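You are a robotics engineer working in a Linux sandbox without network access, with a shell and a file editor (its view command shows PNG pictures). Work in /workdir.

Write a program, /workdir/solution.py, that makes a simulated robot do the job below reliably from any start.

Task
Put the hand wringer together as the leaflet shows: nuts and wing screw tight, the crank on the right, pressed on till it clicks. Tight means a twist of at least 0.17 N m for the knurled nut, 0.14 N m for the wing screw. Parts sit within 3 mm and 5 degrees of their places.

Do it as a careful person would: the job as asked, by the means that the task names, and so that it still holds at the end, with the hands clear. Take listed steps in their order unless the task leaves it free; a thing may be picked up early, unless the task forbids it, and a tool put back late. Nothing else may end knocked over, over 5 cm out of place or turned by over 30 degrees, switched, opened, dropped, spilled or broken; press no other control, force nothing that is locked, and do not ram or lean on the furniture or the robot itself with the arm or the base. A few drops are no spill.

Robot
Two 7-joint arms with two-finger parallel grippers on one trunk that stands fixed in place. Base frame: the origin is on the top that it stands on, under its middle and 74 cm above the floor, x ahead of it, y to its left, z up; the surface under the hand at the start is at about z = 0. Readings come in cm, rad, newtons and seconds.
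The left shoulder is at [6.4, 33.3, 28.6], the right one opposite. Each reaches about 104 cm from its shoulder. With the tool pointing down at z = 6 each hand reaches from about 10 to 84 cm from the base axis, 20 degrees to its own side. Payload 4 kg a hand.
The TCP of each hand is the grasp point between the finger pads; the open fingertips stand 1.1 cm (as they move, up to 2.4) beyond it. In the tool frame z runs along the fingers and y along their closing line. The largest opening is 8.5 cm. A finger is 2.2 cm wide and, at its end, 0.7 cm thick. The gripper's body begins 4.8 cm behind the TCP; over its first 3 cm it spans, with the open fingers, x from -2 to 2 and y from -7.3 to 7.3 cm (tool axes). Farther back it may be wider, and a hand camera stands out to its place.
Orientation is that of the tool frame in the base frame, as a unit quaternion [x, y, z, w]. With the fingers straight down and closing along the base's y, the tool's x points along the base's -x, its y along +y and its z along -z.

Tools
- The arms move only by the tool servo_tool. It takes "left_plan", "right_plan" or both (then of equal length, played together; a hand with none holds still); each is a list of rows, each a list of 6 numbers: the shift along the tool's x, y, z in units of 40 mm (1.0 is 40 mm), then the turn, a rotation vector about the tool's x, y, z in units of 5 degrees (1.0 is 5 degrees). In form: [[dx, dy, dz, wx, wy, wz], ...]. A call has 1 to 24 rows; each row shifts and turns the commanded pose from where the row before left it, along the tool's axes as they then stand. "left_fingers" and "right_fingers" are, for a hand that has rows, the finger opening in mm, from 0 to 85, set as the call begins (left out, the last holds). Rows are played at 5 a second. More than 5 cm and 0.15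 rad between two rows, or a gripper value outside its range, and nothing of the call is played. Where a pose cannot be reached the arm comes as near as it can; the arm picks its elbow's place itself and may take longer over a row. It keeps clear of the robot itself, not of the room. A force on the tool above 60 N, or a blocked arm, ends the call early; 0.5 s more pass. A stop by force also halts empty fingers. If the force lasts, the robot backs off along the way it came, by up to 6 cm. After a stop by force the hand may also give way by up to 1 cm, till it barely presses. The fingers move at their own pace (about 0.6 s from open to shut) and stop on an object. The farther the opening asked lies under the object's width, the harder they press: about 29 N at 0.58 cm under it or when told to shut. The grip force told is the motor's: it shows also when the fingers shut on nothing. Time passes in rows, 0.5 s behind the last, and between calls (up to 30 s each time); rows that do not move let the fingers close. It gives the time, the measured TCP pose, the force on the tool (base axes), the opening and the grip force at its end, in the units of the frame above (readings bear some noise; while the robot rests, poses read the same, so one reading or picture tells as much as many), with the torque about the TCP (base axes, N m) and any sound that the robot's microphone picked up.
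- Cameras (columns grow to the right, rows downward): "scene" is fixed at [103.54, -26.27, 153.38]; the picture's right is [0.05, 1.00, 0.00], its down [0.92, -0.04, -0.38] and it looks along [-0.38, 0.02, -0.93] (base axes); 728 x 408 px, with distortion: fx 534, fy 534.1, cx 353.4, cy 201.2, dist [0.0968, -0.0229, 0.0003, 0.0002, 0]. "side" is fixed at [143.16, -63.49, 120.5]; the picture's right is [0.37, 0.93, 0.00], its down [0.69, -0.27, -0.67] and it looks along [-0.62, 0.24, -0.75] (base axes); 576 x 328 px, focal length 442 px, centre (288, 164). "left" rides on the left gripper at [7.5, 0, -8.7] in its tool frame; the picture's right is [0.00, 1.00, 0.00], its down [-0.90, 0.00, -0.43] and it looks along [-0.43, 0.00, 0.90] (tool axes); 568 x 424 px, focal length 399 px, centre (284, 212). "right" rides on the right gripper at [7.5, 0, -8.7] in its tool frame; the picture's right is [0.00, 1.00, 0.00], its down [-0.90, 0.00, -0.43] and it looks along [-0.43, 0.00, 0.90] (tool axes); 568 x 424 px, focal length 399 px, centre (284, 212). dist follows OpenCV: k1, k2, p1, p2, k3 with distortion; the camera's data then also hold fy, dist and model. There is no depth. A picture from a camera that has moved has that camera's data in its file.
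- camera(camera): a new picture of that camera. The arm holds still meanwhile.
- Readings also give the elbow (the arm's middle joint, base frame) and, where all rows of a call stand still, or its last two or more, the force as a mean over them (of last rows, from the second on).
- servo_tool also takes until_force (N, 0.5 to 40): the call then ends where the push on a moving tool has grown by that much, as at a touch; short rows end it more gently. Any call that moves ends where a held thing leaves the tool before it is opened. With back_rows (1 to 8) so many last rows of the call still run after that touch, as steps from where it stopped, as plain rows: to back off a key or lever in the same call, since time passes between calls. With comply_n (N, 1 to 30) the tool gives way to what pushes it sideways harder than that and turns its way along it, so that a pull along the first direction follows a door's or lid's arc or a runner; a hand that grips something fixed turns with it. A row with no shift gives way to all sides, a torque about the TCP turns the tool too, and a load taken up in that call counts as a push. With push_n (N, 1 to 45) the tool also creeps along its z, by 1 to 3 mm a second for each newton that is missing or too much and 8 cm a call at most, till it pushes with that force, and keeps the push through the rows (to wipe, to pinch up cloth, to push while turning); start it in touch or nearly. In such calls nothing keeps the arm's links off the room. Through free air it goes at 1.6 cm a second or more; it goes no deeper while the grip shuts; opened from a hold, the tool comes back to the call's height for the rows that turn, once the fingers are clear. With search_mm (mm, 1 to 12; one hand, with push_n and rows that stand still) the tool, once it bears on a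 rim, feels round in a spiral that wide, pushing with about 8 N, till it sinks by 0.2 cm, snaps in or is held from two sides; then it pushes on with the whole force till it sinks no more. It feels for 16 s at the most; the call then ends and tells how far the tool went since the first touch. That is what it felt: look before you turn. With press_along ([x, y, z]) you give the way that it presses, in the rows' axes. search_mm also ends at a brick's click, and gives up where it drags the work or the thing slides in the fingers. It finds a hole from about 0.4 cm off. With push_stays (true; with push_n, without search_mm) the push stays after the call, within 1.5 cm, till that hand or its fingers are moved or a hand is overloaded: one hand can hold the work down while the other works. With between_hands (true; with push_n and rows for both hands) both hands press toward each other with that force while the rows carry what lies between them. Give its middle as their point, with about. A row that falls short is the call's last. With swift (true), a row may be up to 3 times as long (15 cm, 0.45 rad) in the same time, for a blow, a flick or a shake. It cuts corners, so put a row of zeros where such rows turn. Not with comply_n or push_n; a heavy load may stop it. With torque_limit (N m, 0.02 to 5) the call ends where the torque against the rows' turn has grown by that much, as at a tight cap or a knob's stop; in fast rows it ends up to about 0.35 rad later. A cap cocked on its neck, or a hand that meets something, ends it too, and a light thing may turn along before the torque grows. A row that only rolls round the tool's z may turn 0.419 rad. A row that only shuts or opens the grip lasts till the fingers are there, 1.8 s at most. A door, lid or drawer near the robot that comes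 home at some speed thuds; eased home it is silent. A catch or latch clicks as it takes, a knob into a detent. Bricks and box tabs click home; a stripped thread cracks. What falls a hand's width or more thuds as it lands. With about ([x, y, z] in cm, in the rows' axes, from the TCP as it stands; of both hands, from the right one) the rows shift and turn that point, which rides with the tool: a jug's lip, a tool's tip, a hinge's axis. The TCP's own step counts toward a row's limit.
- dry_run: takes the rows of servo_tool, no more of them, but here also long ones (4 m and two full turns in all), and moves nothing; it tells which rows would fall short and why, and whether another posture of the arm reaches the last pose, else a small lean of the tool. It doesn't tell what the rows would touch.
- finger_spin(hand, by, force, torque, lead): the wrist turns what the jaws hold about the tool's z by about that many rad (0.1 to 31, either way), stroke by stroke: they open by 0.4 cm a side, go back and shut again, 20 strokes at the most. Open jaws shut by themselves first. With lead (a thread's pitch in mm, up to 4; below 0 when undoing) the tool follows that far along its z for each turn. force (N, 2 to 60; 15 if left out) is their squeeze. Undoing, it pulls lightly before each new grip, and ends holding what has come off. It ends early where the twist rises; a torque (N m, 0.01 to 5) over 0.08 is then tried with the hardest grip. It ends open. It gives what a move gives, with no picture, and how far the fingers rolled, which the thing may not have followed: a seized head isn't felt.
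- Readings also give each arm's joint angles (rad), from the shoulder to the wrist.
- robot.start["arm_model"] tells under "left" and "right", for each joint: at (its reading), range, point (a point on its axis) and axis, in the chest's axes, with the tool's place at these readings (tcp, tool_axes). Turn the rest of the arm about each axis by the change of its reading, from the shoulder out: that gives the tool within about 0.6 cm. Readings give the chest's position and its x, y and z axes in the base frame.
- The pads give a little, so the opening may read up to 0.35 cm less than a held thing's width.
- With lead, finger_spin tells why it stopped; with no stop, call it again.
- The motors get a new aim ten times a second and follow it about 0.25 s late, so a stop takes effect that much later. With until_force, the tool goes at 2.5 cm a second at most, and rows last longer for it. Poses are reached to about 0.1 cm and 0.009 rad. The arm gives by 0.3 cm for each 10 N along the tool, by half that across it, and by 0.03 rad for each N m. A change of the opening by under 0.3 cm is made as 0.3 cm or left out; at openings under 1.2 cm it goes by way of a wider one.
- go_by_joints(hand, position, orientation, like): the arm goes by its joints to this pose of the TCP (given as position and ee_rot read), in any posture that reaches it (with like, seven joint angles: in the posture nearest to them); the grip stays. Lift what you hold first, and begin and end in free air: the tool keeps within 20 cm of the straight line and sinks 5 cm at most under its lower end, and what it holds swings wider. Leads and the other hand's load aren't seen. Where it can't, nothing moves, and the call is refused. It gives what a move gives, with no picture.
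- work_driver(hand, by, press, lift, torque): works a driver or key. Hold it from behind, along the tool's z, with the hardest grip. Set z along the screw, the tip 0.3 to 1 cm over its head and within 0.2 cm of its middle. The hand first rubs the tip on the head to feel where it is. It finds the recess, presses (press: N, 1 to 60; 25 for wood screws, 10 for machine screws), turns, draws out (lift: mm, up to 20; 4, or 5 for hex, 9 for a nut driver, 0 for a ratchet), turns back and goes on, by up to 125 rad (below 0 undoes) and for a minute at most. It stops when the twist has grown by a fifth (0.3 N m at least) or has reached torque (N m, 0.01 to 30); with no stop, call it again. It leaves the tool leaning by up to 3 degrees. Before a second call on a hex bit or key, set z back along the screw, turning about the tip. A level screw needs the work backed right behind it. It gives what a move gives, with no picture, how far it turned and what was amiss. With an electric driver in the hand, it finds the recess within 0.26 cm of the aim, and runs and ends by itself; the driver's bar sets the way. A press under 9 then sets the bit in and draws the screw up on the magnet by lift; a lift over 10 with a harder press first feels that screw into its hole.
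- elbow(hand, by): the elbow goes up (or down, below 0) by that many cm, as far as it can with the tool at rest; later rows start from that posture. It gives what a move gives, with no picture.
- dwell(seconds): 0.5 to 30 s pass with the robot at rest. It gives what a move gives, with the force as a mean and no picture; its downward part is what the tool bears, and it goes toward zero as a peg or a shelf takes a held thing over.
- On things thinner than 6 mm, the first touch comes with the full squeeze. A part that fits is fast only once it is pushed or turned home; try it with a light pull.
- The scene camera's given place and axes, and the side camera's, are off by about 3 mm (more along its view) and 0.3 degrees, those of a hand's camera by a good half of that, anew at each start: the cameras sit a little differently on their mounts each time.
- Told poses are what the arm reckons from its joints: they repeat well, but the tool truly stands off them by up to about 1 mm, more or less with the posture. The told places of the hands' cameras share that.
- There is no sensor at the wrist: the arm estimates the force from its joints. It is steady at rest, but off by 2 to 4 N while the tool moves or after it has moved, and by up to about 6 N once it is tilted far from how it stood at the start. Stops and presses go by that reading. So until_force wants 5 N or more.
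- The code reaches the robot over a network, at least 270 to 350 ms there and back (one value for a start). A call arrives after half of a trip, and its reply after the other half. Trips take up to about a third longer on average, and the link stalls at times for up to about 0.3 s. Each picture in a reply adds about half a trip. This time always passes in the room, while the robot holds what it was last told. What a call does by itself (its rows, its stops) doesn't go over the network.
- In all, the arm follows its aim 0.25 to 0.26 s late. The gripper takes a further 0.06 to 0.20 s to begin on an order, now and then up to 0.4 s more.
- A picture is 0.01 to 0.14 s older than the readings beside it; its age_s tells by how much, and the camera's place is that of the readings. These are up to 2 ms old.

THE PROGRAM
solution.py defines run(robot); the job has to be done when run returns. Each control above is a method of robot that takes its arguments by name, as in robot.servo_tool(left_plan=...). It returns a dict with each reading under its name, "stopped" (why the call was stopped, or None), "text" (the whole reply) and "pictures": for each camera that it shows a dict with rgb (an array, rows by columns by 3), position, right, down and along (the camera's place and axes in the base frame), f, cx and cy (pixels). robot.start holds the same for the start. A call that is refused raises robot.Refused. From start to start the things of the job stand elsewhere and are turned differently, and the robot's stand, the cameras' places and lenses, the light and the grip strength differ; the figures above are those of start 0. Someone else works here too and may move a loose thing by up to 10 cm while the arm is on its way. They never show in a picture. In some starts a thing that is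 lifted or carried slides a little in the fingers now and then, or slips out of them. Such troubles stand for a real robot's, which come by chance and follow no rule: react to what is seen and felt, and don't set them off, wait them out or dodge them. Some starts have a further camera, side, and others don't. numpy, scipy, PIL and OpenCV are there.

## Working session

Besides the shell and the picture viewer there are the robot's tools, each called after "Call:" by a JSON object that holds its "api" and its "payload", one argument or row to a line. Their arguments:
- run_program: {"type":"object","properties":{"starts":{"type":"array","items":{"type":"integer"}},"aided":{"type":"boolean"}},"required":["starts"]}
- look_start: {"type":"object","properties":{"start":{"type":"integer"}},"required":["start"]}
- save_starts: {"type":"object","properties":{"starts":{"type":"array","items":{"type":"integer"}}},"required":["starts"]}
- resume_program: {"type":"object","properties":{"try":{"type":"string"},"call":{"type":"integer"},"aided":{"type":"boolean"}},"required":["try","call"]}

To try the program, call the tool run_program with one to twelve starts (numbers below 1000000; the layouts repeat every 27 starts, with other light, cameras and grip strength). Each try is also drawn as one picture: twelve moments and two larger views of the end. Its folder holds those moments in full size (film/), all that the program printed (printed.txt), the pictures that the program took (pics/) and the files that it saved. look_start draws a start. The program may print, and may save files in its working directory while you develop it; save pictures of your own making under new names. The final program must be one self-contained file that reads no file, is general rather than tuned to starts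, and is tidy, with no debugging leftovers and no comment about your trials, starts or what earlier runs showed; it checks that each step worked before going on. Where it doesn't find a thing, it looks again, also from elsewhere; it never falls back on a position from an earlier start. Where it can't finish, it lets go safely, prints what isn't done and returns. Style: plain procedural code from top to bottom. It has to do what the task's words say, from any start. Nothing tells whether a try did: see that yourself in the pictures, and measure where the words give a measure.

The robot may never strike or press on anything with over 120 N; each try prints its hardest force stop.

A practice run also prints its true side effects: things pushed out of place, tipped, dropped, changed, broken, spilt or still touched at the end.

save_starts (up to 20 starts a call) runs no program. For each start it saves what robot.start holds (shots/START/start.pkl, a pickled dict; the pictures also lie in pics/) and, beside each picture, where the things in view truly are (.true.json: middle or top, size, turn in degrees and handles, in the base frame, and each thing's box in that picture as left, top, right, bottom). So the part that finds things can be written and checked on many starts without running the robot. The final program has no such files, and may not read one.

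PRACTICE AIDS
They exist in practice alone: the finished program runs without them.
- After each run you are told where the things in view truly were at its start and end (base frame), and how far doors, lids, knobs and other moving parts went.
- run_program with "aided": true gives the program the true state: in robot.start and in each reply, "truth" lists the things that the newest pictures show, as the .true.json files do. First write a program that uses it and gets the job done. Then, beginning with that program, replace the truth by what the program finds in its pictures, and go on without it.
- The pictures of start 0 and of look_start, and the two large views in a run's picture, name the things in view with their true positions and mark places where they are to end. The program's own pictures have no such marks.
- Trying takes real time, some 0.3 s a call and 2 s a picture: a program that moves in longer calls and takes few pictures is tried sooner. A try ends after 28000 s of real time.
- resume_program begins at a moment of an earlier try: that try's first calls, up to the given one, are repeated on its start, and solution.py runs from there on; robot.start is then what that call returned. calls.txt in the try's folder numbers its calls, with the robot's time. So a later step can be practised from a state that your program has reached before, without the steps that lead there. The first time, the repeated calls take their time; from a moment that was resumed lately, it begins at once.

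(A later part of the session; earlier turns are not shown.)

```bash
cd /workdir && cat src/c_seeing.py src/d_moving.py
```

```text
# ---------------------------------------------------------------- finding shapes in pictures

# hue from and to (degrees), least and most saturation, least and most brightness (the table's is 1)
COLOURS = {'green': (95, 175, .2, 1, .1, 2), 'red': (345, 374, .4, 1, .15, 2), 'blue': (195, 240, .2, 1, .1, 2),
           'orange': (14, 37, .5, 1, .25, 2), 'brass': (30, 62, .42, 1, .15, 2), 'wood': (22, 56, .17, .75, .4, 2),
           'black': (0, 360, 0, 1, 0, .5), 'pale': (0, 360, 0, .22, .45, 9)}


def view_of(shot, bodies):
    """A picture without its distortion, its camera, and the bodies of the robot that stand in it."""
    rgb, focal, centre = shot['rgb'], shot['f'], np.array([shot['cx'], shot['cy']]) - .5
    if 'dist' in shot:
        lens = np.array([[focal, 0, centre[0]], [0, shot.get('fy', focal), centre[1]], [0, 0, 1]])
        grid = cv2.initUndistortRectifyMap(lens, np.array(shot['dist']), None, np.c_[lens[:, 0], (0, focal, 0), lens[:, 2]],
                                           rgb.shape[1::-1], cv2.CV_32FC1)
        rgb = cv2.remap(rgb, *grid, cv2.INTER_CUBIC, borderMode=cv2.BORDER_REPLICATE)
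    image = cv2.GaussianBlur(rgb.astype(np.float32), (0, 0), .7)
    pixels = image[::3, ::3].reshape(-1, 3)
    grey = pixels[(np.ptp(pixels, axis=1) < .25 * pixels.max(1)) & (pixels.max(1) > 70)]
    white = np.median(grey, 0) if len(grey) > 200 else np.full(3, 180.)
    change = np.hypot(*[np.linalg.norm(np.gradient(image, axis=axis), axis=2) for axis in (0, 1)])
    axes = Rotation.from_matrix(np.array([shot['right'], shot['down'], shot['along']]).T).as_matrix()
    hsv = cv2.cvtColor(image / np.float32(white), cv2.COLOR_RGB2HSV)
    grain = max(2., 2 * np.median(change[image.min(2) < 245]))
    corners = cv2.cornerMinEigenVal(hsv[..., 2], 3) > .0003
    window = (int(8 * focal / max(shot['position'][2], 20)),) * 2
    printed = cv2.blur(np.float32(corners & (hsv[..., 1] < .3) & (hsv[..., 2] > .6)), window) > .17
    return Record(image=image, hsv=hsv, grain=grain, printed=printed, focal=focal, centre=centre,
                  size=np.array(rgb.shape[1::-1]), T=pose(shot['position'], axes), bodies=bodies)


def project(view, points):
    seen = apply(inv(view.T), points)
    return seen[:, :2] / np.maximum(seen[:, 2:], .1) * view.focal + view.centre


def on_level(view, pixels, z):
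    rays = np.c_[(pixels - view.centre) / view.focal, np.ones(len(pixels))] @ view.T[:3, :3].T
    return view.T[:3, 3] + rays * (z - view.T[2, 3]) / np.minimum(rays[:, 2:], -.05)


def in_sight(view, points, others=()):
    pixels = project(view, points)
    seen = ((pixels > 4) & (pixels < view.size - 5)).all(1)
    seen[seen] = ~hidden(points[seen], view.T[:3, 3], view.bodies + list(others))
    return seen


def coloured(view, colour, pixels):
    columns, rows = np.round(pixels).astype(int).T
    if colour == 'print':
        return view.printed[rows, columns]
    first, last, *limits = COLOURS[colour]
    hue, saturation, value = view.hsv[rows, columns].T
    return (((hue - first) % 360 <= last - first) & (saturation >= limits[0]) & (saturation <= limits[1])
            & (value >= limits[2]) & (value <= limits[3]))


def facing(form, eye):
    """The edge points that make an outline or a sharp edge toward the eye."""
    one, other = ((eye - form.points) * form.ones).sum(1), ((eye - form.points) * form.others).sum(1)
    return np.flatnonzero((one * other < 0) | (form.sharp & (one > 0) & (other > 0)))


def outline(view, form, T, others):
    some = facing(form, apply(inv(T), view.T[:3, 3]))
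    return some[in_sight(view, apply(T, form.points[some]), [(form, T)] + list(others))]


def nearest_edges(view, form, T, some, reach):
    """For each edge point: the way across its edge in the picture, how far off an edge shows, and how clearly."""
    pixels = project(view, apply(T, form.points[some]))
    along = unit(project(view, apply(T, form.points[some] + .01 * form.tangents[some])) - pixels)
    across = np.c_[along[:, 1], -along[:, 0]]
    steps = np.arange(-np.ceil(reach) - 1, np.ceil(reach) + 1.1, .5)
    lines = [cv2.remap(view.image, np.float32((pixels + side * along)[:, None] + steps[:, None] * across[:, None]),
                       None, cv2.INTER_LINEAR, borderMode=cv2.BORDER_REPLICATE) for side in (-1.5, 0, 1.5)]
    change = np.linalg.norm(sum(lines)[:, 2:] - sum(lines)[:, :-2], axis=2) / 3
    askew = np.linalg.norm(lines[2] - lines[0], axis=2)[:, 2:-2] / 3
    before, peak, after, steps = change[:, :-2], change[:, 1:-1], change[:, 2:], steps[2:-2]
    clear = np.where((peak > before) & (peak >= after) & (peak > view.grain) & (askew < .6 * peak), peak, 0)
    best = np.arange(len(some)), (clear / (clear + 12) * np.exp(-.5 * (steps / reach) ** 2)).argmax(1)
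    offsets = steps[best[1]] + .25 * (before - after)[best] / np.minimum((before + after - 2 * peak)[best], -1e-6)
    return across, np.where(clear[best] > 0, offsets, 0), clear[best] / (clear[best] + 8)


def pixels_per_cm(view, form, T):
    return view.focal / np.linalg.norm(apply(T, form.middle) - view.T[:3, 3])


def fit(form, T, views, slack, others=(), reach=.5, pivot=None):
    """Moves a shape onto its edges in the views. slack: how far it may be off along and about the pivot's axes."""
    pivot = T if pivot is None else pivot
    stiffness, step = np.diag(1 / np.maximum(slack, 1e-3) ** 2), np.zeros(6)

    def placed(change):
        return pivot @ twist(change) @ inv(pivot) @ T

    for stage, share in enumerate((1, .7, .45, .25, .12, 0)):
        if stage % 3 == 0:
            outlines = [(view, outline(view, form, placed(step), others)) for view in views]
        rows = []
        for view, some in outlines:
            if len(some) > 3:
                span = max(1.5, share * reach * pixels_per_cm(view, form, T))
                across, offsets, weights = nearest_edges(view, form, placed(step), some, span)
                at = np.array([(project(view, apply(placed(step + nudge), form.points[some])) * across).sum(1)
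                               for nudge in np.r_[np.zeros((1, 6)), np.eye(6) * .01]])
                rows.append(np.c_[(at[1:] - at[0]).T / .01, offsets, weights * min(1, 9 / np.sqrt(len(some))),
                                  np.full(len(some), span)])
        if not rows:
            break
        slopes, (offsets, weights, spans) = np.concatenate(rows)[:, :6], np.concatenate(rows)[:, 6:].T
        change = np.zeros(6)
        for width in (1, .5, .3):
            trusted = slopes.T * (weights ** 2 / (1 + ((offsets - slopes @ change) / (width * spans)) ** 2))
            change = np.linalg.solve(trusted @ slopes + stiffness, trusted @ offsets - stiffness @ step)
        step = step + change
    return placed(step)


def support(form, T, views, others=(), colour=None):
    """How well the views bear a shape out, from 0 to 1, and how much of its outline they have in sight."""
    found, tinted, in_view = [], [], 0.
    for view in views:
        some = outline(view, form, T, others)
        if len(some) > 3:
            span = 1 + .03 * pixels_per_cm(view, form, T)
            _, offsets, weights = nearest_edges(view, form, T, some, span)
            found += list((weights > 0) & (np.abs(offsets) < span))
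            in_view = max(in_view, len(some) / len(facing(form, apply(inv(T), view.T[:3, 3]))))
            if colour:
                points = apply(T, form.inner)
                tinted += list(coloured(view, colour, project(view, points[in_sight(view, points, others)])))
    if not found:
        return 0., 0.
    return np.mean(found) * (min(1., np.mean(tinted) / .75) if len(tinted) > 5 else 1.), in_view


def edge_pixels(view):
    """The edges of a picture: pixels, and the way they run."""
    slopes = [np.int16(cv2.Sobel(view.image, cv2.CV_32F, *order)) for order in ((1, 0), (0, 1))]
    rows, columns = np.nonzero(cv2.Canny(*slopes, 5 * view.grain, 8 * view.grain, L2gradient=True))
    dx, dy = (slope[rows, columns].astype(float) for slope in slopes)
    channel = np.arange(len(rows)), (dx ** 2 + dy ** 2).argmax(1)
    return np.c_[columns, rows].astype(float), unit(np.c_[-dy[channel], dx[channel]])


def candidates(sort, rest, views, centre, span, others, count):
    """The likeliest poses of a shape that rests so, within span of the centre, by its level edges and its colour."""
    form = sort.form
    cell = float(np.clip(form.radius / 20, .16, .35))
    some = facing(form, apply(inv(rest), (0, 0, 1000)))
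    some = some[~hidden(form.points[some], apply(inv(rest), (0, 0, 1000)), [(form, np.eye(4))])]
    tangents = form.tangents[some] @ rest[:3, :3].T
    level = np.random.default_rng(0).permutation(np.flatnonzero(np.abs(tangents[:, 2]) < .3))[:90]
    edges, ways = apply(rest, form.points[some][level]), bearing_of(tangents[level].T)
    inner = apply(rest, form.inner[:0 if sort.colour == 'pale' else 24])
    points, layer = np.r_[edges, inner], max(1.5, form.radius / 6)
    heights = np.r_[np.round(edges[:, 2] * 2) / 2, np.round(inner[:, 2] / layer) * layer]
    border = int(np.linalg.norm(points[:, :2], axis=1).max() / cell) + 2
    inside = 2 * int(span / cell) + 1
    size, corner = inside + 2 * border, np.array(centre[:2]) - (inside // 2 + border) * cell
    grid = corner + cell * np.indices((size, size)).reshape(2, -1).T
    coarse = corner + 4 * cell * (np.indices((size // 4 + 1,) * 2).reshape(2, -1).T + .5)
    maps = {}
    for z in set(heights):
        hits, looks = np.zeros((13, size, size), np.uint8), np.zeros((size, size), np.uint8)
        for view in views:
            seen = in_sight(view, np.c_[coarse, np.full(len(coarse), z)], others).reshape(size // 4 + 1, -1)
            seen = seen.repeat(4, 0).repeat(4, 1)[:size, :size]
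            looks += seen
            if z in heights[:len(edges)]:
                if not hasattr(view, 'edges'):
                    view.edges = edge_pixels(view)
                spots = on_level(view, view.edges[0], z)
                runs = bearing_of((on_level(view, view.edges[0] + view.edges[1], z) - spots).T) / 15
                i, j = np.round((spots[:, :2] - corner) / cell).astype(int).T
                keep = (i >= 0) & (j >= 0) & (i < size) & (j < size)
                marks = np.zeros((12, size, size), np.uint8)
                for side in (-.5, .5):
                    marks[np.round(runs[keep] + side).astype(int) % 12, i[keep], j[keep]] = 1
                hits[:12] += np.array([cv2.dilate(mark, np.ones((3, 3))) for mark in marks]) * seen
            if z in heights[len(edges):]:
                pixels = project(view, np.c_[grid[seen.ravel()], np.full(seen.sum(), z)])
                hits[12][seen] += coloured(view, sort.colour, np.clip(pixels, 0, view.size - 1))
        maps[z] = np.uint8((hits + np.float32(.1)) / (looks + np.float32(.3)) * 40)
    turns = sort.turns if rest[2, 2] > .99 else 1
    yaws = np.arange(0, 360 / turns, np.degrees(1.5 / (border - 2))) if turns else [0.]
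    best, best_yaw = np.zeros((inside, inside), np.uint16), np.zeros((inside, inside))
    for yaw in yaws:
        score = np.zeros((inside, inside), np.uint16)
        cues = np.r_[np.round((ways + yaw) / 15).astype(int) % 12, np.full(len(inner), 12)]
        cells = np.round(apply(turn(z=yaw), points)[:, :2] / cell).astype(int) + border
        for (i, j), z, cue in zip(cells, heights, cues):
            score += maps[z][cue, i:i + inside, j:j + inside] * np.uint8(3 if cue == 12 else 1)
        best_yaw[score > best] = yaw
        best = np.maximum(best, score)
    poses = []
    for _ in range(count):
        i, j = np.unravel_index(best.argmax(), best.shape)
        poses.append(shift(*(corner + cell * (np.array([i, j]) + border))) @ turn(z=best_yaw[i, j]) @ rest)
        clear = int(min(1.5, form.radius) / cell)
        best[max(0, i - clear):i + clear + 1, max(0, j - clear):j + clear + 1] = 0
    return poses


ON_TABLE = (1, 1, .02, .1, .1, 15)


def settled(sort, T, views, others, reach=.5, slack=ON_TABLE):
    """A resting shape fitted to the views: its support, how much of it is in sight, and its pose."""
    T = fit(sort.form, T, views, slack, others, reach, pose(apply(T, sort.form.middle)))
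    return *support(sort.form, T, views, others, sort.colour), T


# ---------------------------------------------------------------- the robot

# What the program knows: the last reply, where the cameras sit, what the hands hold, and the things.
W = Record(robot=None, reply=None, shoulder={}, mount={}, held={}, things=[], frame=None)


def other_hand(hand):
    return HANDS[1 - HANDS.index(hand)]


def tool(hand):
    return pose(W.reply[hand + '_position'], Rotation.from_quat(W.reply[hand + '_ee_rot']).as_matrix())


def width(hand):
    return W.reply[hand + '_width']


def call(control, **arguments):
    W.reply = {**W.reply, **getattr(W.robot, control)(**arguments)}
    return W.reply


def arm_bodies(hand):
    joints = [W.shoulder[hand] * (1, 1, 0), W.shoulder[hand], np.array(W.reply[hand + '_elbow']),
              apply(tool(hand), (0, 0, -WRIST))]
    return [(LIMB, pose(start + unit(end - start) * along) @ aligned(end - start))
            for start, end in zip(joints, joints[1:]) for along in np.linspace(0, np.linalg.norm(end - start) - 12, 3)]


def robot_bodies():
    return [(TRUNK, np.eye(4))] + [body for hand in HANDS for body in arm_bodies(hand) + [hand_at(width(hand), tool(hand))]]


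def body_of(thing):
    return thing.sort.form, thing.T


def bodies(*but):
    """The things whose places are known."""
    return [body_of(thing) for thing in W.things if thing.T is not None and not thing.astray and not any(thing is one for one in but)]


def obstacles(hand, *but):
    far = other_hand(hand)
    return (bodies(W.held[hand], *but) + [(TRUNK, np.eye(4)), hand_at(width(far), tool(far))]
            + arm_bodies(far) + arm_bodies(hand)[:3])


def picture(camera):
    shot = call('camera', camera=camera)['pictures'][camera]
    view = view_of(shot, robot_bodies())
    view.camera = camera
    if camera in HANDS:
        view.tool = view.T @ inv(CAMERA)
        view.T = view.tool @ W.mount[camera]
    return view


def reaches(hand, T):
    """Whether the arm takes this tool pose at ease, with its elbow up."""
    line = apply(T, (0, 0, -WRIST)) - W.shoulder[hand]
    length, line = np.linalg.norm(line), unit(line)
    if not 25.5 < length < 72.7:
        return False
    cosine = (FOREARM ** 2 + length ** 2 - UPPER_ARM ** 2) / (2 * FOREARM * length)
    up = unit((0, 0, 1) - line * line[2])
    forearm = line * cosine - up * np.sqrt(1 - cosine ** 2)
    bend = forearm @ T[:3, 2]
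    downward = unit(T[:3, 2] - forearm * bend) @ unit(forearm * forearm[2] - (0, 0, 1))
    return -.41 < bend < .96 and downward > -.3 and unit(forearm - T[:3, 2] * bend) @ T[:3, 0] > -.87


def to_polar(hand, T):
    """A tool pose as azimuth about the arm's base, radius, height, lean (two angles) and roll."""
    offset = T[:2, 3] - W.shoulder[hand][:2]
    local = turn(z=-bearing_of(offset)) @ T
    lean = aligned(-local[:3, 2])
    return np.r_[bearing_of(offset), np.linalg.norm(offset), T[2, 3], steps_of(lean)[3:5],
                 bearing_of((inv(lean) @ local)[:3, 0])]


def from_polar(hand, place):
    azimuth, radius, height, lean_x, lean_y, roll = place
    return (shift(*W.shoulder[hand][:2]) @ turn(z=azimuth) @ shift(radius, 0, height) @ turn(lean_x, lean_y)
            @ turn(z=roll) @ DOWN)


def straight(start, end, step=3.5):
    """The poses of a straight move, a row apart."""
    change = steps_of(inv(start) @ end)
    count = int(max(np.linalg.norm(change[:3]) / step, np.linalg.norm(change[3:]) / min(8, 5 * step)) + .999) or 1
    return [start @ twist(change * (i + 1) / count) for i in range(count)]


def swung(hand, start, end):
    """The poses of a move round the arm's own base, between two polar places."""
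    change = np.abs(end - start)
    length = np.linalg.norm([np.radians(change[0]) * max(start[1], end[1]), change[1], change[2]])
    count = int(max(length / 4.4, (abs(end[0] - start[0] + end[5] - start[5]) + change[3] + change[4]
                                   + change[0] * np.radians(np.abs(np.r_[start[3:5], end[3:5]]).max())) / 8)) + 1
    return [from_polar(hand, start + (end - start) * (i + 1) / count) for i in range(count)]


def rows_of(start, path):
    return [(steps_of(inv(A) @ B) / (4, 4, 4, 5, 5, 5)).tolist() for A, B in zip([start] + path, path)]


def can_follow(hand, path):
    some = [path[i] for i in sorted(set(np.linspace(len(path) - 1, 0, 24).round().astype(int)))]
    try:
        return 'fall short' not in W.robot.dry_run(**{hand + '_plan': rows_of(tool(hand), some)})['text']
    except W.robot.Refused:
        return False


def follow_load(hand):
    """Keeps track of the held thing; raises Mishap if it has left the fingers."""
    thing = W.held[hand]
    if thing:
        thing.T = tool(hand) @ thing.grip
        if width(hand) < thing.width - .45 or 'left the tool' in str(W.reply['stopped']):
            thing.grip, thing.astray, W.held[hand] = None, True, None
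            raise Mishap(f'the {thing.name} has slipped out of the fingers')


def play(hand, path, opening=None, **options):
    """Moves the tool through the poses, ending with a short row. True if it got to the last."""
    if opening is not None:
        options[hand + '_fingers'] = float(np.clip(opening * 10, 0, 85))
    back = steps_of(inv(path[-1]) @ ([tool(hand)] + path)[-2])
    size = max(np.linalg.norm(back[:3]) / .25, np.linalg.norm(back[3:]) / 1.3)
    if size > 1.9:
        path = path[:-1] + [path[-1] @ twist(back / size), path[-1]]
    rows = rows_of(tool(hand), path)
    for first in range(0, len(path), 24):
        reply = call('servo_tool', **{hand + '_plan': rows[first:first + 24]}, **options)
        follow_load(hand)
        distance, angle = apart(tool(hand), path[first:first + 24][-1])
        if reply['stopped'] or distance > 1 or angle > 3:
            return False
    return True


def move(hand, T, step=3.5, **options):
    return play(hand, straight(tool(hand), T, step), **options)


def lift(hand, by, step=2):
    return move(hand, shift(z=by) @ tool(hand), step)


def clearance(hand, T, opening, others, load=None, enough=1.):
    """The room that the hand, and the (shape, grip) that it carries, have at this pose."""
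    moving = [hand_at(opening, T)] + ([(load[0], T @ load[1])] if load else [])
    return min(min(gap(body, others, enough), apply(body[1], body[0].corners)[:, 2].min() + .2) for body in moving)


def routes(hand, goal, opening):
    """Free ways for the hand from where it is to the goal: plain ones, low before high, and then winding ones."""
    held, ends = W.held[hand], (tool(hand), goal)
    load, others = held and (held.sort.form, held.grip), obstacles(hand)
    rooms = [clearance(hand, T, opening, others, load, 1.5) - .1 for T in ends]
    start, end = (to_polar(hand, T) for T in ends)
    chance = np.random.default_rng(0)

    def free(a, b):
        for share in chance.permutation(np.linspace(0, 1, 2 * len(swung(hand, a, b)) + 2)[1:]):
            T = from_polar(hand, a + (b - a) * share)
            need = min([1.3] + [room + .05 * apart(T, one)[0] for room, one in zip(rooms, ends)])
            if clearance(hand, T, opening, others, load, need) < need:
                return False
        return True

    def through(places):
        legs = [swung(hand, a, b) for a, b in zip(places, places[1:]) if np.abs(a - b).max() > .01]
        return [T for leg in legs for T in leg + leg[-1:]][:-1] or [goal]

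    def raised(place, height):
        higher = [np.r_[place[0], place[1] + pull, max(height, place[2]), place[3:]]
                  for pull in sorted(np.arange(-21, 21.5, 1.5), key=abs)]
        return next((one for one in higher if reaches(hand, from_polar(hand, one))), place)

    for height in (0, 12, 20, 28, 34, 40):
        places = [start, raised(start, height), raised(end, height), end] if height else [start, end]
        if all(free(a, b) for a, b in zip(places, places[1:])):
            yield through(places)
    trees = [[start]], [[end]]
    for trial in range(600):
        tree, facing_tree = trees[trial % 2], trees[1 - trial % 2]
        stem = tree[chance.integers(len(tree))]
        place = stem[-1] + chance.uniform() * ((0, 0, 16, 0, 0, 0) + chance.normal(size=6) * (10, 7, 8, 12, 12, 35))
        if place[2] < 48 and abs(place[5]) < 170 and reaches(hand, from_polar(hand, place)) and free(stem[-1], place):
            tree.append(stem + [place])
            other = max(facing_tree, key=lambda way: way[-1][2] + 15 * chance.uniform())
            if free(place, other[-1]):
                yield through((tree[-1] + other[::-1])[::1 - 2 * (trial % 2)])


def travel(hand, goal, opening=None, beyond=()):
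    """Takes the hand to the goal through free air, if it can also go on from there to the poses beyond."""
    wide = max(width(hand), opening or 0)
    for path in itertools.islice(routes(hand, goal, wide), 4):
        if can_follow(hand, path + list(beyond)):
            if not play(hand, path, opening):
                lift(hand, 2)
                return False
            return True
    return False


PARKED = {'right': (-40, 29, 42, 0, 0, 0), 'left': (-15, 36, 38, 0, 0, 0)}


def unfold(hand):
    """Parks an arm in its plain posture, from high in the air."""
    goal, model = from_polar(hand, PARKED[hand]), W.model[hand]
    like = [np.radians(PARKED[hand][0]) * np.sign(model['axis'][0][2]), 0, 0, 1.5, 0, 1.6, 0]
    call('go_by_joints', hand=hand, position=goal[:3, 3].tolist(), like=like,
         orientation=Rotation.from_matrix(goal[:3, :3]).as_quat().tolist())


def park(hand):
    goal = from_polar(hand, PARKED[hand])
    if apart(tool(hand), goal)[0] > 1 and not travel(hand, goal):
        raise Stuck(f'the {hand} arm finds no way back')


def look(hand, points, distance, but=(), leans=(0, 20, 40), avoid=()):
    """Brings the hand's camera to where it sees the points best, and takes a picture; None if it gets nowhere."""
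    middle, others, options = (points.min(0) + points.max(0)) / 2, obstacles(hand), []
    here = to_polar(hand, tool(hand))
    for lean in leans:
        for way, roll in itertools.product(range(0, 360, 45 if lean else 360), range(0, 360, 30)):
            T = pose(middle) @ turn(z=way) @ turn(y=lean) @ turn(z=roll - way) @ DOWN
            T = T @ pose(-apply(CAMERA, distance * unit((0, -.17, 1))))
            if reaches(hand, T) and all(apart(T, one)[0] > 6 for one in avoid):
                options.append((lean / 200 + abs(to_polar(hand, T)[5] - here[5]) / 1500, T))
    ranked, screens = [], bodies(*but) + [(TRUNK, np.eye(4))] + arm_bodies('left')[:3] + [hand_at(OPEN, tool(other_hand(hand)))] + arm_bodies('right')[:3]
    for cost, T in sorted(options, key=lambda option: option[0]):
        if len(ranked) > 2 and cost > sorted(option[0] for option in ranked)[2]:
            break
        if clearance(hand, T, OPEN, others, enough=2) >= 2:
            lens = Record(T=T @ CAMERA, bodies=[hand_at(OPEN, T)], **W.lens)
            ranked.append((cost + 1 - in_sight(lens, points, screens).mean(), T))
    for cost, T in sorted(ranked, key=lambda option: option[0])[:5]:
        if travel(hand, T, OPEN):
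            return picture(hand)
    return None
```

```bash
cd /workdir && cat src/e_knowing.py src/z_run.py; cat dev/x_a.py dev/hook.py dev/build.sh dev/lg.sh dev/fk.sh dev/cfg.json
```

```text
# ---------------------------------------------------------------- finding the things

def add_thing(name, T=None):
    W.things.append(Record(name=name, sort=KINDS[name], T=T, fixed=not KINDS[name].holds, grip=None, astray=False))
    return W.things[-1]


def calibrate(hand, shot):
    """Finds how the camera sits on its mount, from the open fingers' pads in its picture."""
    view, y = view_of(shot, []), width(hand) / 2
    pads = shape(mirrored([finger(y, y + .155, 1.09, 1.09), finger(y + .155, y + .665, 1.09)], 'y'), spacing=.12)
    x, inner = pads.points[:, 0], np.abs(pads.points[:, 1]) < y + .01
    keep = np.where(inner, (pads.points[:, 2] > -2.4) & (x < .8), x > .95)
    pads = Record(**{**vars(pads), **{name: getattr(pads, name)[keep] for name in ('points', 'tangents', 'ones', 'others', 'sharp')}})
    view.T = CAMERA
    T = np.eye(4)
    for reach in (.45, .25):
        T = fit(pads, T, [view], (.17, .17, .25, .1, .1, .1), reach=reach, pivot=CAMERA)
    W.mount[hand] = inv(T) @ CAMERA
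    W.lens = dict(focal=view.focal, centre=view.centre, size=view.size)


def begin(robot):
    W.robot, W.reply, W.model = robot, robot.start, robot.start['arm_model']
    W.things, W.frame = [], None
    for hand in HANDS:
        W.shoulder[hand] = np.array([*W.model[hand]['point'][0][:2], 0]) + W.reply['chest position']
        W.held[hand] = None
        calibrate(hand, robot.start['pictures'][hand])


def patch(x, y, half_x, half_y):
    """Points on the table round a place given in the wringer's axes."""
    return apply(W.frame.T, box(np.linspace(x - half_x, x + half_x, 7), np.linspace(y - half_y, y + half_y, 5), (1.,)))



def middle_of(thing):
    return apply(thing.T, thing.sort.form.middle)


def search(thing, views, centre, span, rests=None, reach=.5, count=5):
    """The best place for a thing within span of the centre, and its support."""
    sort, others, best = thing.sort, bodies(thing), (0., None)
    for rest in rests or sort.ready:
        for T in candidates(sort, rest, views, centre, span, others, count):
            for way in (0, 180) if sort.mark else (0,):
                score, in_view, found = settled(sort, T @ turn(z=way), views, others, reach)
                if sort.mark:
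                    score *= .6 + .5 * support(sort.mark, found, views, others)[0]
                if score > best[0] and in_view > .6 and overlap((sort.form, found), others) < .12:
                    best = score, found
    return best


def find_frame(views):
    """Finds the wringer's frame and the leaflet, which stands behind it."""
    W.frame, leaflet = add_thing('frame'), add_thing('leaflet')
    score, W.frame.T = search(W.frame, views[-1:], (45, -15), 70, reach=1.2)
    if score < .3:
        raise Stuck('the frame is not to be seen')
    find_leaflet(leaflet, views, W.frame.T[:2, 3], 55)
    if apply(inv(W.frame.T), middle_of(leaflet))[1] < 0:
        W.frame.T = W.frame.T @ turn(z=180)


def find_leaflet(leaflet, views, centre, span):
    others = bodies(leaflet)
    found = [settled(leaflet.sort, T, views, others, 2.5)
             for T in candidates(leaflet.sort, leaflet.sort.ready[0], views, centre, span, others, 10)]
    found = [one for one in found if apply(inv(one[2]), W.frame.T[:3, 3])[1] < 0 and one[1] > .4]
    if not found:
        raise Stuck('the leaflet is not to be seen')
    leaflet.T = max(found, key=lambda one: one[0])[2]
    log('leaflet', max(found, key=lambda one: one[0])[:2], _loc(leaflet.T))


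def nearer_hand(point):
    return min(HANDS, key=lambda hand: abs(np.linalg.norm((point - W.shoulder[hand])[:2]) - 45))


def look_round(places, distance, **options):
    """Pictures of the table at places in the wringer's axes, each by the hand that is better placed for it."""
    views, leaflet = [], W.things[1]
    for hand in HANDS:
        for place in places:
            points = patch(*place)
            points = points[apply(inv(leaflet.T), points)[:, 1] < -1]
            if len(points) > 3 and hand == nearer_hand(points.mean(0)):
                park(other_hand(hand))
                views.append(look(hand, points, distance, [] if any(place[:2]) else [W.frame], **options))
    return [view for view in views if view]


SURVEY = [(x, y, 16, 10) for x, y in ((0, 0), (0, 15), (-30, 6), (-30, -17), (0, -19), (30, -19), (32, 0), (32, 15))] \
    + [(18, 12, 8, 6)]


def take_stock(views):
    for thing in W.things:
        if thing.T is None:
            score, T = search(thing, views, W.frame.T[:2, 3], 58)
            log('found', thing.name, round(score, 2), _loc(T) if T is not None else None)
            if score > .52:
                thing.T = T
                if 'roller' in thing.name:
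                    add_thing('cradle', shift(z=-T[2, 3]) @ T)
                if thing.name == 'wing screw':
                    add_thing('holder', shift(z=-T[2, 3]) @ T)


def survey():
    """Finds the frame and all the parts."""
    views = [view_of(shot, robot_bodies()) for shot in W.robot.start['pictures'].values()]
    for hand in ('left', 'right'):
        unfold(hand)
    views.append(picture('scene'))
    find_frame(views)
    close = look_round(SURVEY, 40)
    for reach in (1.2, .4):
        W.frame.T = settled(W.frame.sort, W.frame.T, [view for view in close if view.camera == 'right'], [], reach)[2]
    log('frame', _dv.fmt(W.frame.T))
    find_leaflet(W.things[1], views + close, W.things[1].T[:2, 3], 25)
    for name, sort in KINDS.items():
        for _ in range((name in PAIRS) + 1 if sort.holds or name == 'crank' else 0):
            add_thing(name)
    take_stock(close)
    if any(thing.T is None for thing in W.things):
        take_stock(close + look_round([(x + 5, y - 4, 12, 8) for x, y, _, _ in SURVEY], 32, leans=(20, 40)))
    missing = [thing.name for thing in W.things if thing.T is None]
    if missing:
        raise Stuck('not found: ' + ', '.join(missing))


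# ---------------------------------------------------------------- the job

ENDS = (-1, 1)
STEPS = ([(put_in, 'drip pan', shift(z=5.48))]
         + [(put_in, 'bearing block', shift(end * POST_X, 0, 7.86), 4) for end in ENDS]
         + [(put_in, 'long roller', shift(z=9.75)), (put_in, 'short roller', shift(z=13.35))]
         + [(put_in, 'pressure block', shift(end * POST_X, 0, 13.85), 2.5) for end in ENDS]
         + [(put_in, 'spring', shift(end * POST_X, 0, 15.63), .8) for end in ENDS]
         + [(put_in, 'pressure bar', shift(z=17.83)), (put_in, 'thrust pad', shift(z=18.73)),
            (put_in, 'top bar', shift(z=POST_TOP))])


def run(robot):
    begin(robot)
    survey()
    for step in STEPS:
        attempt(*step)
def _main(robot):
    import json
    cfg = json.load(open('/workdir/dev/cfg.json'))
    if robot.start['clock'] > 0:
        _restore(robot, f"/workdir/runs/{cfg['resume']}")
    else:
        begin(robot)
        survey()
        W.step = 0
    while W.step < min(len(STEPS), cfg.get('until', 99)):
        pickle.dump(_state(), open(f's{W.step}.pkl', 'wb'))
        log('=====', W.step, *STEPS[W.step][1:2], 'call', _n[0], 'clock', W.reply['clock'], f'cpu {time.process_time():.0f} wall {time.time() - _t0:.0f}')
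        attempt(*STEPS[W.step])
        W.step += 1
    pickle.dump(_state(), open(f's{W.step}.pkl', 'wb'))
    log('===== end', W.step, 'call', _n[0])
def run(robot):
    import traceback
    try: _main(robot)
    except Exception as e:
        log('CRASH', ''.join(traceback.format_exc().splitlines(True)[-9:])); print(getattr(W, 'step', None), repr(e)[:100])


# ======== dev hook
import sys, os, time, pickle
sys.path.insert(0, '/workdir/dev')
import dv as _dv
_me = sys.modules.get(__name__) or Record(**globals())
_log = open('log.txt', 'w', buffering=1)
_n = [0]
_t0 = time.time()
def log(*a):
    print(*[round(float(x), 2) if isinstance(x, (float, np.floating)) else x for x in a], file=_log)
def _loc(T):
    return _dv.fmt(inv(W.frame.T) @ T) if W.frame is not None and W.frame.T is not None else _dv.fmt(T)
class _Spy:
    def __init__(s, robot): s._r = robot
    def __getattr__(s, k):
        f = getattr(s._r, k)
        if k in ('start', 'Refused'): return f
        def g(**a):
            _n[0] += 1
            short = {x: (len(y) if x.endswith('_plan') else y) for x, y in a.items() if x not in ('position', 'orientation', 'like')}
            try: r = f(**a)
            except s._r.Refused as e:
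                log(f'#{_n[0]} {k} {short} REFUSED {e}'); raise
            extra = ' | '.join(l for l in r['text'].split('\n') if not l.startswith(('clock', 'left_', 'right_', 'chest')) and 'joints allow' not in l)
            h = a.get('hand') or ('left' if 'left_plan' in a else 'right' if 'right_plan' in a else None)
            if k == "camera": pass
            elif k == "dry_run":
                if 'fall short' in r['text']: log(f'#{_n[0]} dry {extra[:330]}')
            elif h:
                T = pose(r[h + '_position'], Rotation.from_quat(r[h + '_ee_rot']).as_matrix())
                log(f"#{_n[0]} {r['clock']} {k} {short} {_loc(T)} F{r[h + '_ft_force']} w{r[h + '_width']} g{r[h + '_finger_force']} {extra}")
            else: log(f'#{_n[0]} {k} {short} [{time.time() - _t0:.0f}s] {extra if k != "camera" else ""}')
            return r
        return g
_begin = begin
def begin(robot):
    _begin(_Spy(robot))
_picture = picture
def picture(camera):
    v = _picture(camera); v.n = _n[0]; print(f'p{v.n}', end='', file=_log)
    shot = W.reply['pictures'][camera]
    pickle.dump(dict(reply={k: x for k, x in W.reply.items() if k != 'pictures'}, shot={k: x for k, x in shot.items() if k != 'rgb'}, state=_state(), camera=camera), open(f'v{v.n:03d}.pkl', 'wb'))
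    return v
def _state():
    return dict(n=_n[0], shoulder=W.shoulder, mount=W.mount, model=W.model, lens=W.lens,
                extra={k: x for k, x in vars(W).items() if k not in ('robot', 'reply', 'shoulder', 'mount', 'model', 'lens', 'things', 'held', 'frame')},
                things=[{k: x for k, x in vars(t).items() if k != 'sort'} for t in W.things],
                held={h: next((i for i, t in enumerate(W.things) if t is W.held[h]), None) for h in HANDS})
def _restore(robot, path):
    s = pickle.load(open(path, 'rb')); s = s.get('state', s)
    W.robot, W.reply = _Spy(robot), robot.start; _n[0] = s['n']
    for k in ('shoulder', 'mount', 'model', 'lens'): setattr(W, k, s[k])
    for k, x in s['extra'].items(): setattr(W, k, x)
    W.things = [Record(sort=KINDS[t['name']], **t) for t in s['things']]
    W.held = {h: None if i is None else W.things[i] for h, i in s['held'].items()}
    W.frame = next(t for t in W.things if t.name == 'frame')
#!/bin/bash
cd /workdir
cat src/[a-z]_*.py > dev/w.py
if [ "$1" = final ]; then cp dev/w.py solution.py; else cat dev/w.py dev/hook.py ${1:+dev/$1.py} > solution.py; fi
#!/bin/bash
# lg.sh RUNPREFIX FROM_STEP [TO_STEP] : compact log;  V=1 shows servo calls
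f=/workdir/runs/$1/log.txt
awk -v a="$2" -v b="${3:-99}" '/===== /{s=($2=="end")?$3:$2} s>=a && s<=b && s!=""' $f | { if [ -z "$V" ]; then grep -vE '^(p[0-9]+)*#[0-9]+ [0-9.]+ servo_tool.* g[0-9.]+ $'; else cat; fi; } | sed -E "s/servo_tool //; s/'//g; s/_plan//; s/; the commanded pose now.*//; s/the force on the tool changed by as much as was asked/FORCE/; s/ +/ /g; s/\[ /[/g" | cut -c1-${C:-200}
#!/bin/bash
cd /workdir/dev; export OMP_NUM_THREADS=1 OPENBLAS_NUM_THREADS=1
a=();b=();i=0; for s in ${@:-$(seq 0 26)}; do if ((i++%2)); then b+=($s); else a+=($s); fi; done
(timeout 570 python3 fake.py ${a[@]} > /tmp/a.txt 2>&1 &  timeout 570 python3 fake.py ${b[@]} >/tmp/b.txt 2>&1; wait); cat /tmp/a.txt /tmp/b.txt | sed "s/'//g"
{}
```

```bash
cd /workdir && cat src/f_handling.py
```

```text
# ---------------------------------------------------------------- picking up and putting down

def loose():
    return [thing for thing in W.things if not thing.fixed and thing.T is not None and thing.grip is None]


def find_again(thing, views):
    """Looks for a thing that is not where it was: in the views at hand, from above, and then further round."""
    last, thing.astray = middle_of(thing), True
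    x, y, _ = apply(inv(W.frame.T), last)
    for places, span in (((), 12), ([(x, y, 12, 12)], 15),
                         ([(x + dx, y + dy, 12, 9) for dx in (-12, 12) for dy in (-9, 9)], 28), (SURVEY, 80)):
        views = views + look_round(places, 36)
        score, T = search(thing, views, last, span, count=3 + span // 8)
        log('again', thing.name, span, round(score, 2), _loc(T) if T is not None else None)
        if score > .55:
            thing.T, thing.astray = T, False
            return
    raise Stuck(f'the {thing.name} is nowhere to be seen')


def check_round(thing, view):
    """Refits a thing and its neighbours to a close view. False if any of them had gone from its place."""
    gone = []
    for one in loose():
        if one is thing or gap(body_of(thing), [body_of(one)], 7) < 7:
            score, in_view, T = settled(one.sort, one.T, [view], bodies(one), slack=(.3, .3, .02, .1, .1, 3))
            log('  check', one.name, round(score, 2), round(in_view, 2), steps_of(inv(one.T) @ T).round(2))
            if score > .4 and (one is thing or in_view > .8):
                one.T = T
            elif score < (.4 if one is thing else .2) and in_view > (.2 if one is thing else .6):
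                gone.append(one)
    for one in gone:
        find_again(one, [view])
    return not gone


def jaw_room(hand, T, wide, others, margin):
    """The opening, a little over this width, with which the hand can come down to the pose; or None."""
    for opening in (wide + 1.4, wide + .8):
        if all(clearance(hand, shift(z=up) @ T, opening, others, enough=margin) >= margin for up in (0, 1.5, 3, 5, 7)):
            return opening
    return None


def release_height(hand, T, wide, others):
    """How far over this pose the hand has to stop, if it is to open without touching anything."""
    for up in np.arange(0, 4.5, .15):
        if clearance(hand, shift(z=up) @ T, wide + .8, others, enough=.12) >= .12:
            return up
    return None


def takings(thing, hands=HANDS):
    """The hands and holds with which a thing can be reached where it lies, the better ones first."""
    options = []
    for hand, hold in itertools.product(hands, thing.sort.holds):
        T = thing.T @ hold.T
        if T[2, 2] < -.6 and reaches(hand, T) and reaches(hand, shift(z=5) @ T):
            options.append((hold.cost + abs(to_polar(hand, T)[5]) / 200 + (hand == 'left') / 4, hand, hold))
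    return [option[1:] for option in sorted(options, key=lambda option: option[0])]


def standing_obstacles(hand, thing):
    return bodies(thing) + [(TRUNK, np.eye(4))] + arm_bodies('left')[:3] + arm_bodies('right')[:3]


def plans(thing, targets, drop, hands=HANDS):
    """The ways to take a thing to one of the targets in one hold, letting it slide the last drop cm at the most."""
    others = standing_obstacles(None, thing)
    for hand, hold in takings(thing, hands):
        ends = [target for target in targets if (target @ hold.T)[2, 2] < -.3 and reaches(hand, target @ hold.T)
                and reaches(hand, shift(z=max(3, 25 - target[2, 3]) * bool(drop)) @ target @ hold.T)]
        if ends and jaw_room(hand, thing.T @ hold.T, hold.width, others, .3):
            for target in sorted(ends, key=lambda end: abs(to_polar(hand, end @ hold.T)[5]))[:8]:
                if clearance(hand, shift(z=drop) @ target @ hold.T, hold.width + .8, others, enough=.12) >= .12:
                    yield Record(hand=hand, hold=hold, target=target)
                    break


def alike(thing, T):
    """The poses in which a thing looks the same as in T."""
    return [T @ turn(z=angle) for angle in np.arange(0, 360, 360 / (thing.sort.turns or 24))]


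def rest(hand, rows=2, **options):
    return play(hand, [tool(hand)] * rows, **options)


def ease(hand, T, **options):
    """Comes to a pose closely, from just above it: the arm does not follow the very shortest moves."""
    return play(hand, straight(tool(hand), shift(z=.5) @ T, 2) + [shift(z=.25) @ T, T], **options)


def feel_down(hand, T, force=7, step=.45):
    """Moves to the pose, or till the hand meets something. Returns how far short it stopped."""
    play(hand, straight(tool(hand), T, step), until_force=force)
    return apart(tool(hand), T)[0]


def in_hand(hand, views, tool_pose):
    """Refits the held thing to the views, in the ways in which it can slide between the pads."""
    follow_load(hand)
    thing = W.held[hand]
    T, pivot = tool_pose @ thing.grip, tool_pose @ shift(z=tips_of(thing.width) - .6)
    for reach in (.6, .25):
        T = fit(thing.sort.form, T, views, (.3, 0, .2, 0, 3, 0), bodies(thing), reach, pivot)
    score = support(thing.sort.form, T, views, bodies(thing))
    log('  in hand', np.round(score, 2), steps_of(inv(pivot) @ T @ inv(thing.grip) @ inv(tool_pose) @ pivot).round(2))
    thing.grip = inv(tool_pose) @ T
    thing.T = tool(hand) @ thing.grip


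def pick(thing, plan):
    """Takes a thing up in the planned hold. False if the hand cannot get there."""
    hand, hold = plan.hand, plan.hold
    park(other_hand(hand))
    opening = jaw_room(hand, thing.T @ hold.T, hold.width, obstacles(hand, thing), .3)
    if not (opening and travel(hand, shift(z=6) @ thing.T @ hold.T, OPEN if thing.sort.form.radius > 5 else hold.width + 3.5,
                               [thing.T @ hold.T])):
        return False
    if not check_round(thing, picture(hand)):
        raise Mishap(f'something has been moved near the {thing.name}')
    goal = thing.T @ hold.T
    opening = jaw_room(hand, goal, hold.width, obstacles(hand, thing), .2)
    if not opening:
        return False
    move(hand, shift(z=max(2.5, thing.sort.form.high[2] - (goal @ shift(z=2.4))[2, 3] + 1)) @ goal, 2, opening=opening)
    if feel_down(hand, goal) > .3:
        move(hand, shift(z=7) @ goal, 2)
        raise Mishap(f'the fingers met something over the {thing.name}')
    rest(hand, 3, opening=hold.width - .7)
    if abs(width(hand) - hold.width + .1) > .45:
        rest(hand, 2, opening=opening)
        move(hand, shift(z=7) @ goal, 2)
        raise Mishap(f'the fingers did not close on the {thing.name}')
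    offset = steps_of(inv(tool(hand)) @ thing.T @ hold.T)
    thing.grip = twist(offset * (1, 0, 1, 0, 1, 0)) @ inv(hold.T)
    thing.width, W.held[hand] = hold.width, thing
    move(hand, shift(z=4) @ goal, 1.5)
    in_hand(hand, [picture(hand)], tool(hand))
    return True


def let_go(hand, wider=.8):
    thing, W.held[hand] = W.held[hand], None
    thing.grip = None
    rest(hand, 3, opening=thing.width + wider)


def put_down(hand, target):
    """Sets the held thing on the table."""
    thing = W.held[hand]
    if not travel(hand, shift(z=3) @ target @ inv(thing.grip)):
        raise Stuck(f'there is no way to put the {thing.name} down')
    in_hand(hand, [picture(hand)], tool(hand))
    goal = target @ inv(thing.grip)
    move(hand, shift(z=.6) @ goal, 1.5)
    feel_down(hand, shift(z=-.05) @ goal, 5, .2)
    let_go(hand, 1.2)
    thing.T = target
    move(hand, shift(z=6) @ goal, 1.5)


def free_places(thing):
    """Places on the table with room round them that both hands reach, the nearer ones first."""
    others = standing_obstacles(None, thing)
    spots = [W.frame.T @ shift(x, y) for x in np.arange(-40, 44, 3.) for y in np.arange(-27, 15, 3.)]
    spots = [spot for spot in spots if all(31 < np.linalg.norm((spot[:3, 3] - W.shoulder[hand])[:2]) < 66 for hand in HANDS)]
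    rooms = [min(gap(body_of(one), [(PAD, spot)], 5) for one in W.things if one is not thing and one.T is not None) for spot in spots]
    order = np.argsort([np.linalg.norm(spot[:3, 3] - thing.T[:3, 3]) / 30 - room for spot, room in zip(spots, rooms)])
    return [spots[i] for i in order if rooms[i] > 2]


def relay(thing, targets, drop):
    """Moves a thing to a place on the table from where it can go to its target."""
    start = thing.T
    for spot, yaw in itertools.product(free_places(thing)[:12], (0, 90, 45, 135)):
        thing.T = place = spot @ turn(z=yaw) @ resting(thing.sort.form)
        fits = gap(body_of(thing), bodies(thing), 1) >= 1 and next(plans(thing, targets, drop), None)
        thing.T = start
        for plan in itertools.islice(plans(thing, alike(thing, place), 0), 3 if fits else 0):
            if pick(thing, plan):
                return put_down(plan.hand, plan.target)
    raise Stuck(f'the {thing.name} is out of reach')


def fetch(things, seat, drop, hands=HANDS):
    """Takes up one of the things so that it can go to the seat. Returns it and the plan."""
    for _ in range(3):
        for thing in things:
            for plan in itertools.islice(plans(thing, alike(thing, seat), drop, hands), 4):
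                log('plan', thing.name, plan.hand, round(plan.hold.cost, 1), _loc(thing.T @ plan.hold.T))
                if pick(thing, plan):
                    return thing, plan
        things = sorted(things, key=lambda one: not takings(one, ['left']))
        log('relay', things[0].name)
        relay(things[0], alike(things[0], seat), drop)
    raise Stuck(f'the {things[0].name} cannot be taken up')


# ---------------------------------------------------------------- putting parts in

def on_frame(camera):
    """A picture whose camera's place is corrected by how it shows the frame."""
    view = picture(camera)
    seen = W.frame.T
    for reach in (.5, .2):
        seen = fit(FRAME, seen, [view], (.12, .12, .12, .15, .15, .15), bodies(W.frame), reach, view.T)
    view.offset = W.frame.T @ inv(seen)
    log('  on frame', camera, np.round(support(FRAME, seen, [view], bodies(W.frame)), 2),
        steps_of(inv(W.frame.T @ shift(z=15)) @ seen @ shift(z=15)).round(2))
    view.T = view.offset @ view.T
    view.bodies = [(form, view.offset @ T) for form, T in view.bodies]
    return view


def watch(hand, seat):
    """Brings the other hand's camera to where it sees both ends of a long part. True if it got there."""
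    points = apply(seat, box((-15, -12, 12, 15), (-1, 1), (1, 4)))
    return look(other_hand(hand), points, 42, [W.frame, W.held[hand]], leans=(45, 58)) is not None


def take_aim(hand, seat, base, watched):
    """Looks at the held part and the frame together. Returns the tool's pose that brings the part to its seat."""
    thing = W.held[hand]
    views = [on_frame(camera) for camera in [hand] + [other_hand(hand)] * watched]
    in_hand(hand, views, views[0].offset @ tool(hand))
    return inv(views[0].offset) @ seat @ inv(thing.grip), views


def entry_height(thing, seat):
    """From how far over its seat a part passes close to anything."""
    others = bodies(thing)
    return next(up for up in np.arange(24 - seat[2, 3], -.3, -.2)
                if up < 0 or gap((thing.sort.form, shift(z=up) @ seat), others, .3) < .3) + .6


def sits(thing, seat, hand, views):
    """Whether a part shows in its seat, in these views or in others from better places."""
    form, others, tried = thing.sort.form, bodies(thing), []
    for _ in range(3):
        T = fit(form, seat, views, (.08, .08, .06, .5, .5, .7), others, .25)
        score, in_view = support(form, T, views, others)
        higher = max(support(form, shift(z=up) @ T, views, others)[0] for up in (.5, .8, 1.2))
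        log('  sits', thing.name, round(score, 2), round(in_view, 2), 'higher', round(higher, 2), steps_of(inv(seat) @ T).round(2), _loc(T))
        if in_view > .45 and score > max(.5, higher):
            thing.T = T
            return True
        if not look(hand, apply(seat, form.inner), 16 + 1.5 * form.radius, [thing], (0, 20, 40, 55), tried):
            break
        tried.append(tool(hand))
        views = [on_frame(hand)]
    return False


def lower(hand, goal, force):
    """Lowers the held part to the goal. Returns how far short of it something holds the part up."""
    short = np.inf
    for _ in range(4):
        before, short = short, feel_down(hand, goal, force, .3)
        if short < .25 or short > before - .15:
            break
    return short


def put_in(name, seat, drop=.01, base=None):
    """Fetches a part and lowers it into its seat, given in the wringer's axes."""
    things = [thing for thing in loose() if thing.name == name]
    thing, plan = fetch(things, W.frame.T @ seat, drop)
    hand, seat = plan.hand, plan.target
    entry = entry_height(thing, seat)
    goal = seat @ inv(thing.grip)
    stop = release_height(hand, goal, thing.width, obstacles(hand))
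    top = max(entry, POST_TOP + 1.5 - apply(seat, thing.sort.form.corners)[:, 2].min())
    log('entry', entry, 'stop', stop, 'top', top)
    if not travel(hand, shift(z=top + 1.5) @ goal, beyond=[shift(z=stop) @ goal]):
        raise Stuck(f'there is no way to carry the {name}')
    watched = bool(thing.sort.form.radius > 5 and watch(hand, seat))
    if top > entry + 1:
        goal, _ = take_aim(hand, seat, base, watched)
        ease(hand, shift(z=top) @ goal)
        lower(hand, shift(z=entry) @ goal, 8)
    else:
        ease(hand, shift(z=entry) @ goal)
    for _ in range(3):
        goal, _ = take_aim(hand, seat, base, watched)
        error = steps_of(inv(thing.grip) @ inv(tool(hand)) @ shift(z=entry) @ goal @ thing.grip)
        log('  error', error.round(2))
        if np.linalg.norm(error[:2]) + np.radians(abs(error[5])) * thing.sort.form.radius < .08:
            break
        ease(hand, shift(z=entry) @ goal)
    short = lower(hand, shift(z=stop - .15) @ goal, 7)
    log('  short', short)
    take_aim(hand, seat, base, watched)
    log('  at', _loc(thing.T))
    let_go(hand)
    thing.T = seat
    lift(hand, 5, 1)
    sits(thing, seat, hand, [on_frame(camera) for camera in [hand] + [other_hand(hand)] * watched])
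    thing.fixed = True


def regroup():
    """After a mishap: lifts empty hands clear and finds what has gone astray."""
    for hand in HANDS:
        if not W.held[hand] and tool(hand)[2, 3] < 12:
            move(hand, shift(z=6) @ tool(hand), 2)
    for thing in W.things:
        if thing.astray:
            find_again(thing, [])


def attempt(step, *arguments):
    for _ in range(6):
        try:
            return step(*arguments)
        except Mishap as mishap:
            log('MISHAP', mishap)
            last = mishap
            regroup()
    raise Stuck(last)
```

```bash
cd /workdir && dev/build.sh x_a && echo '{}' > dev/cfg.json
```

```text
(no output)
```

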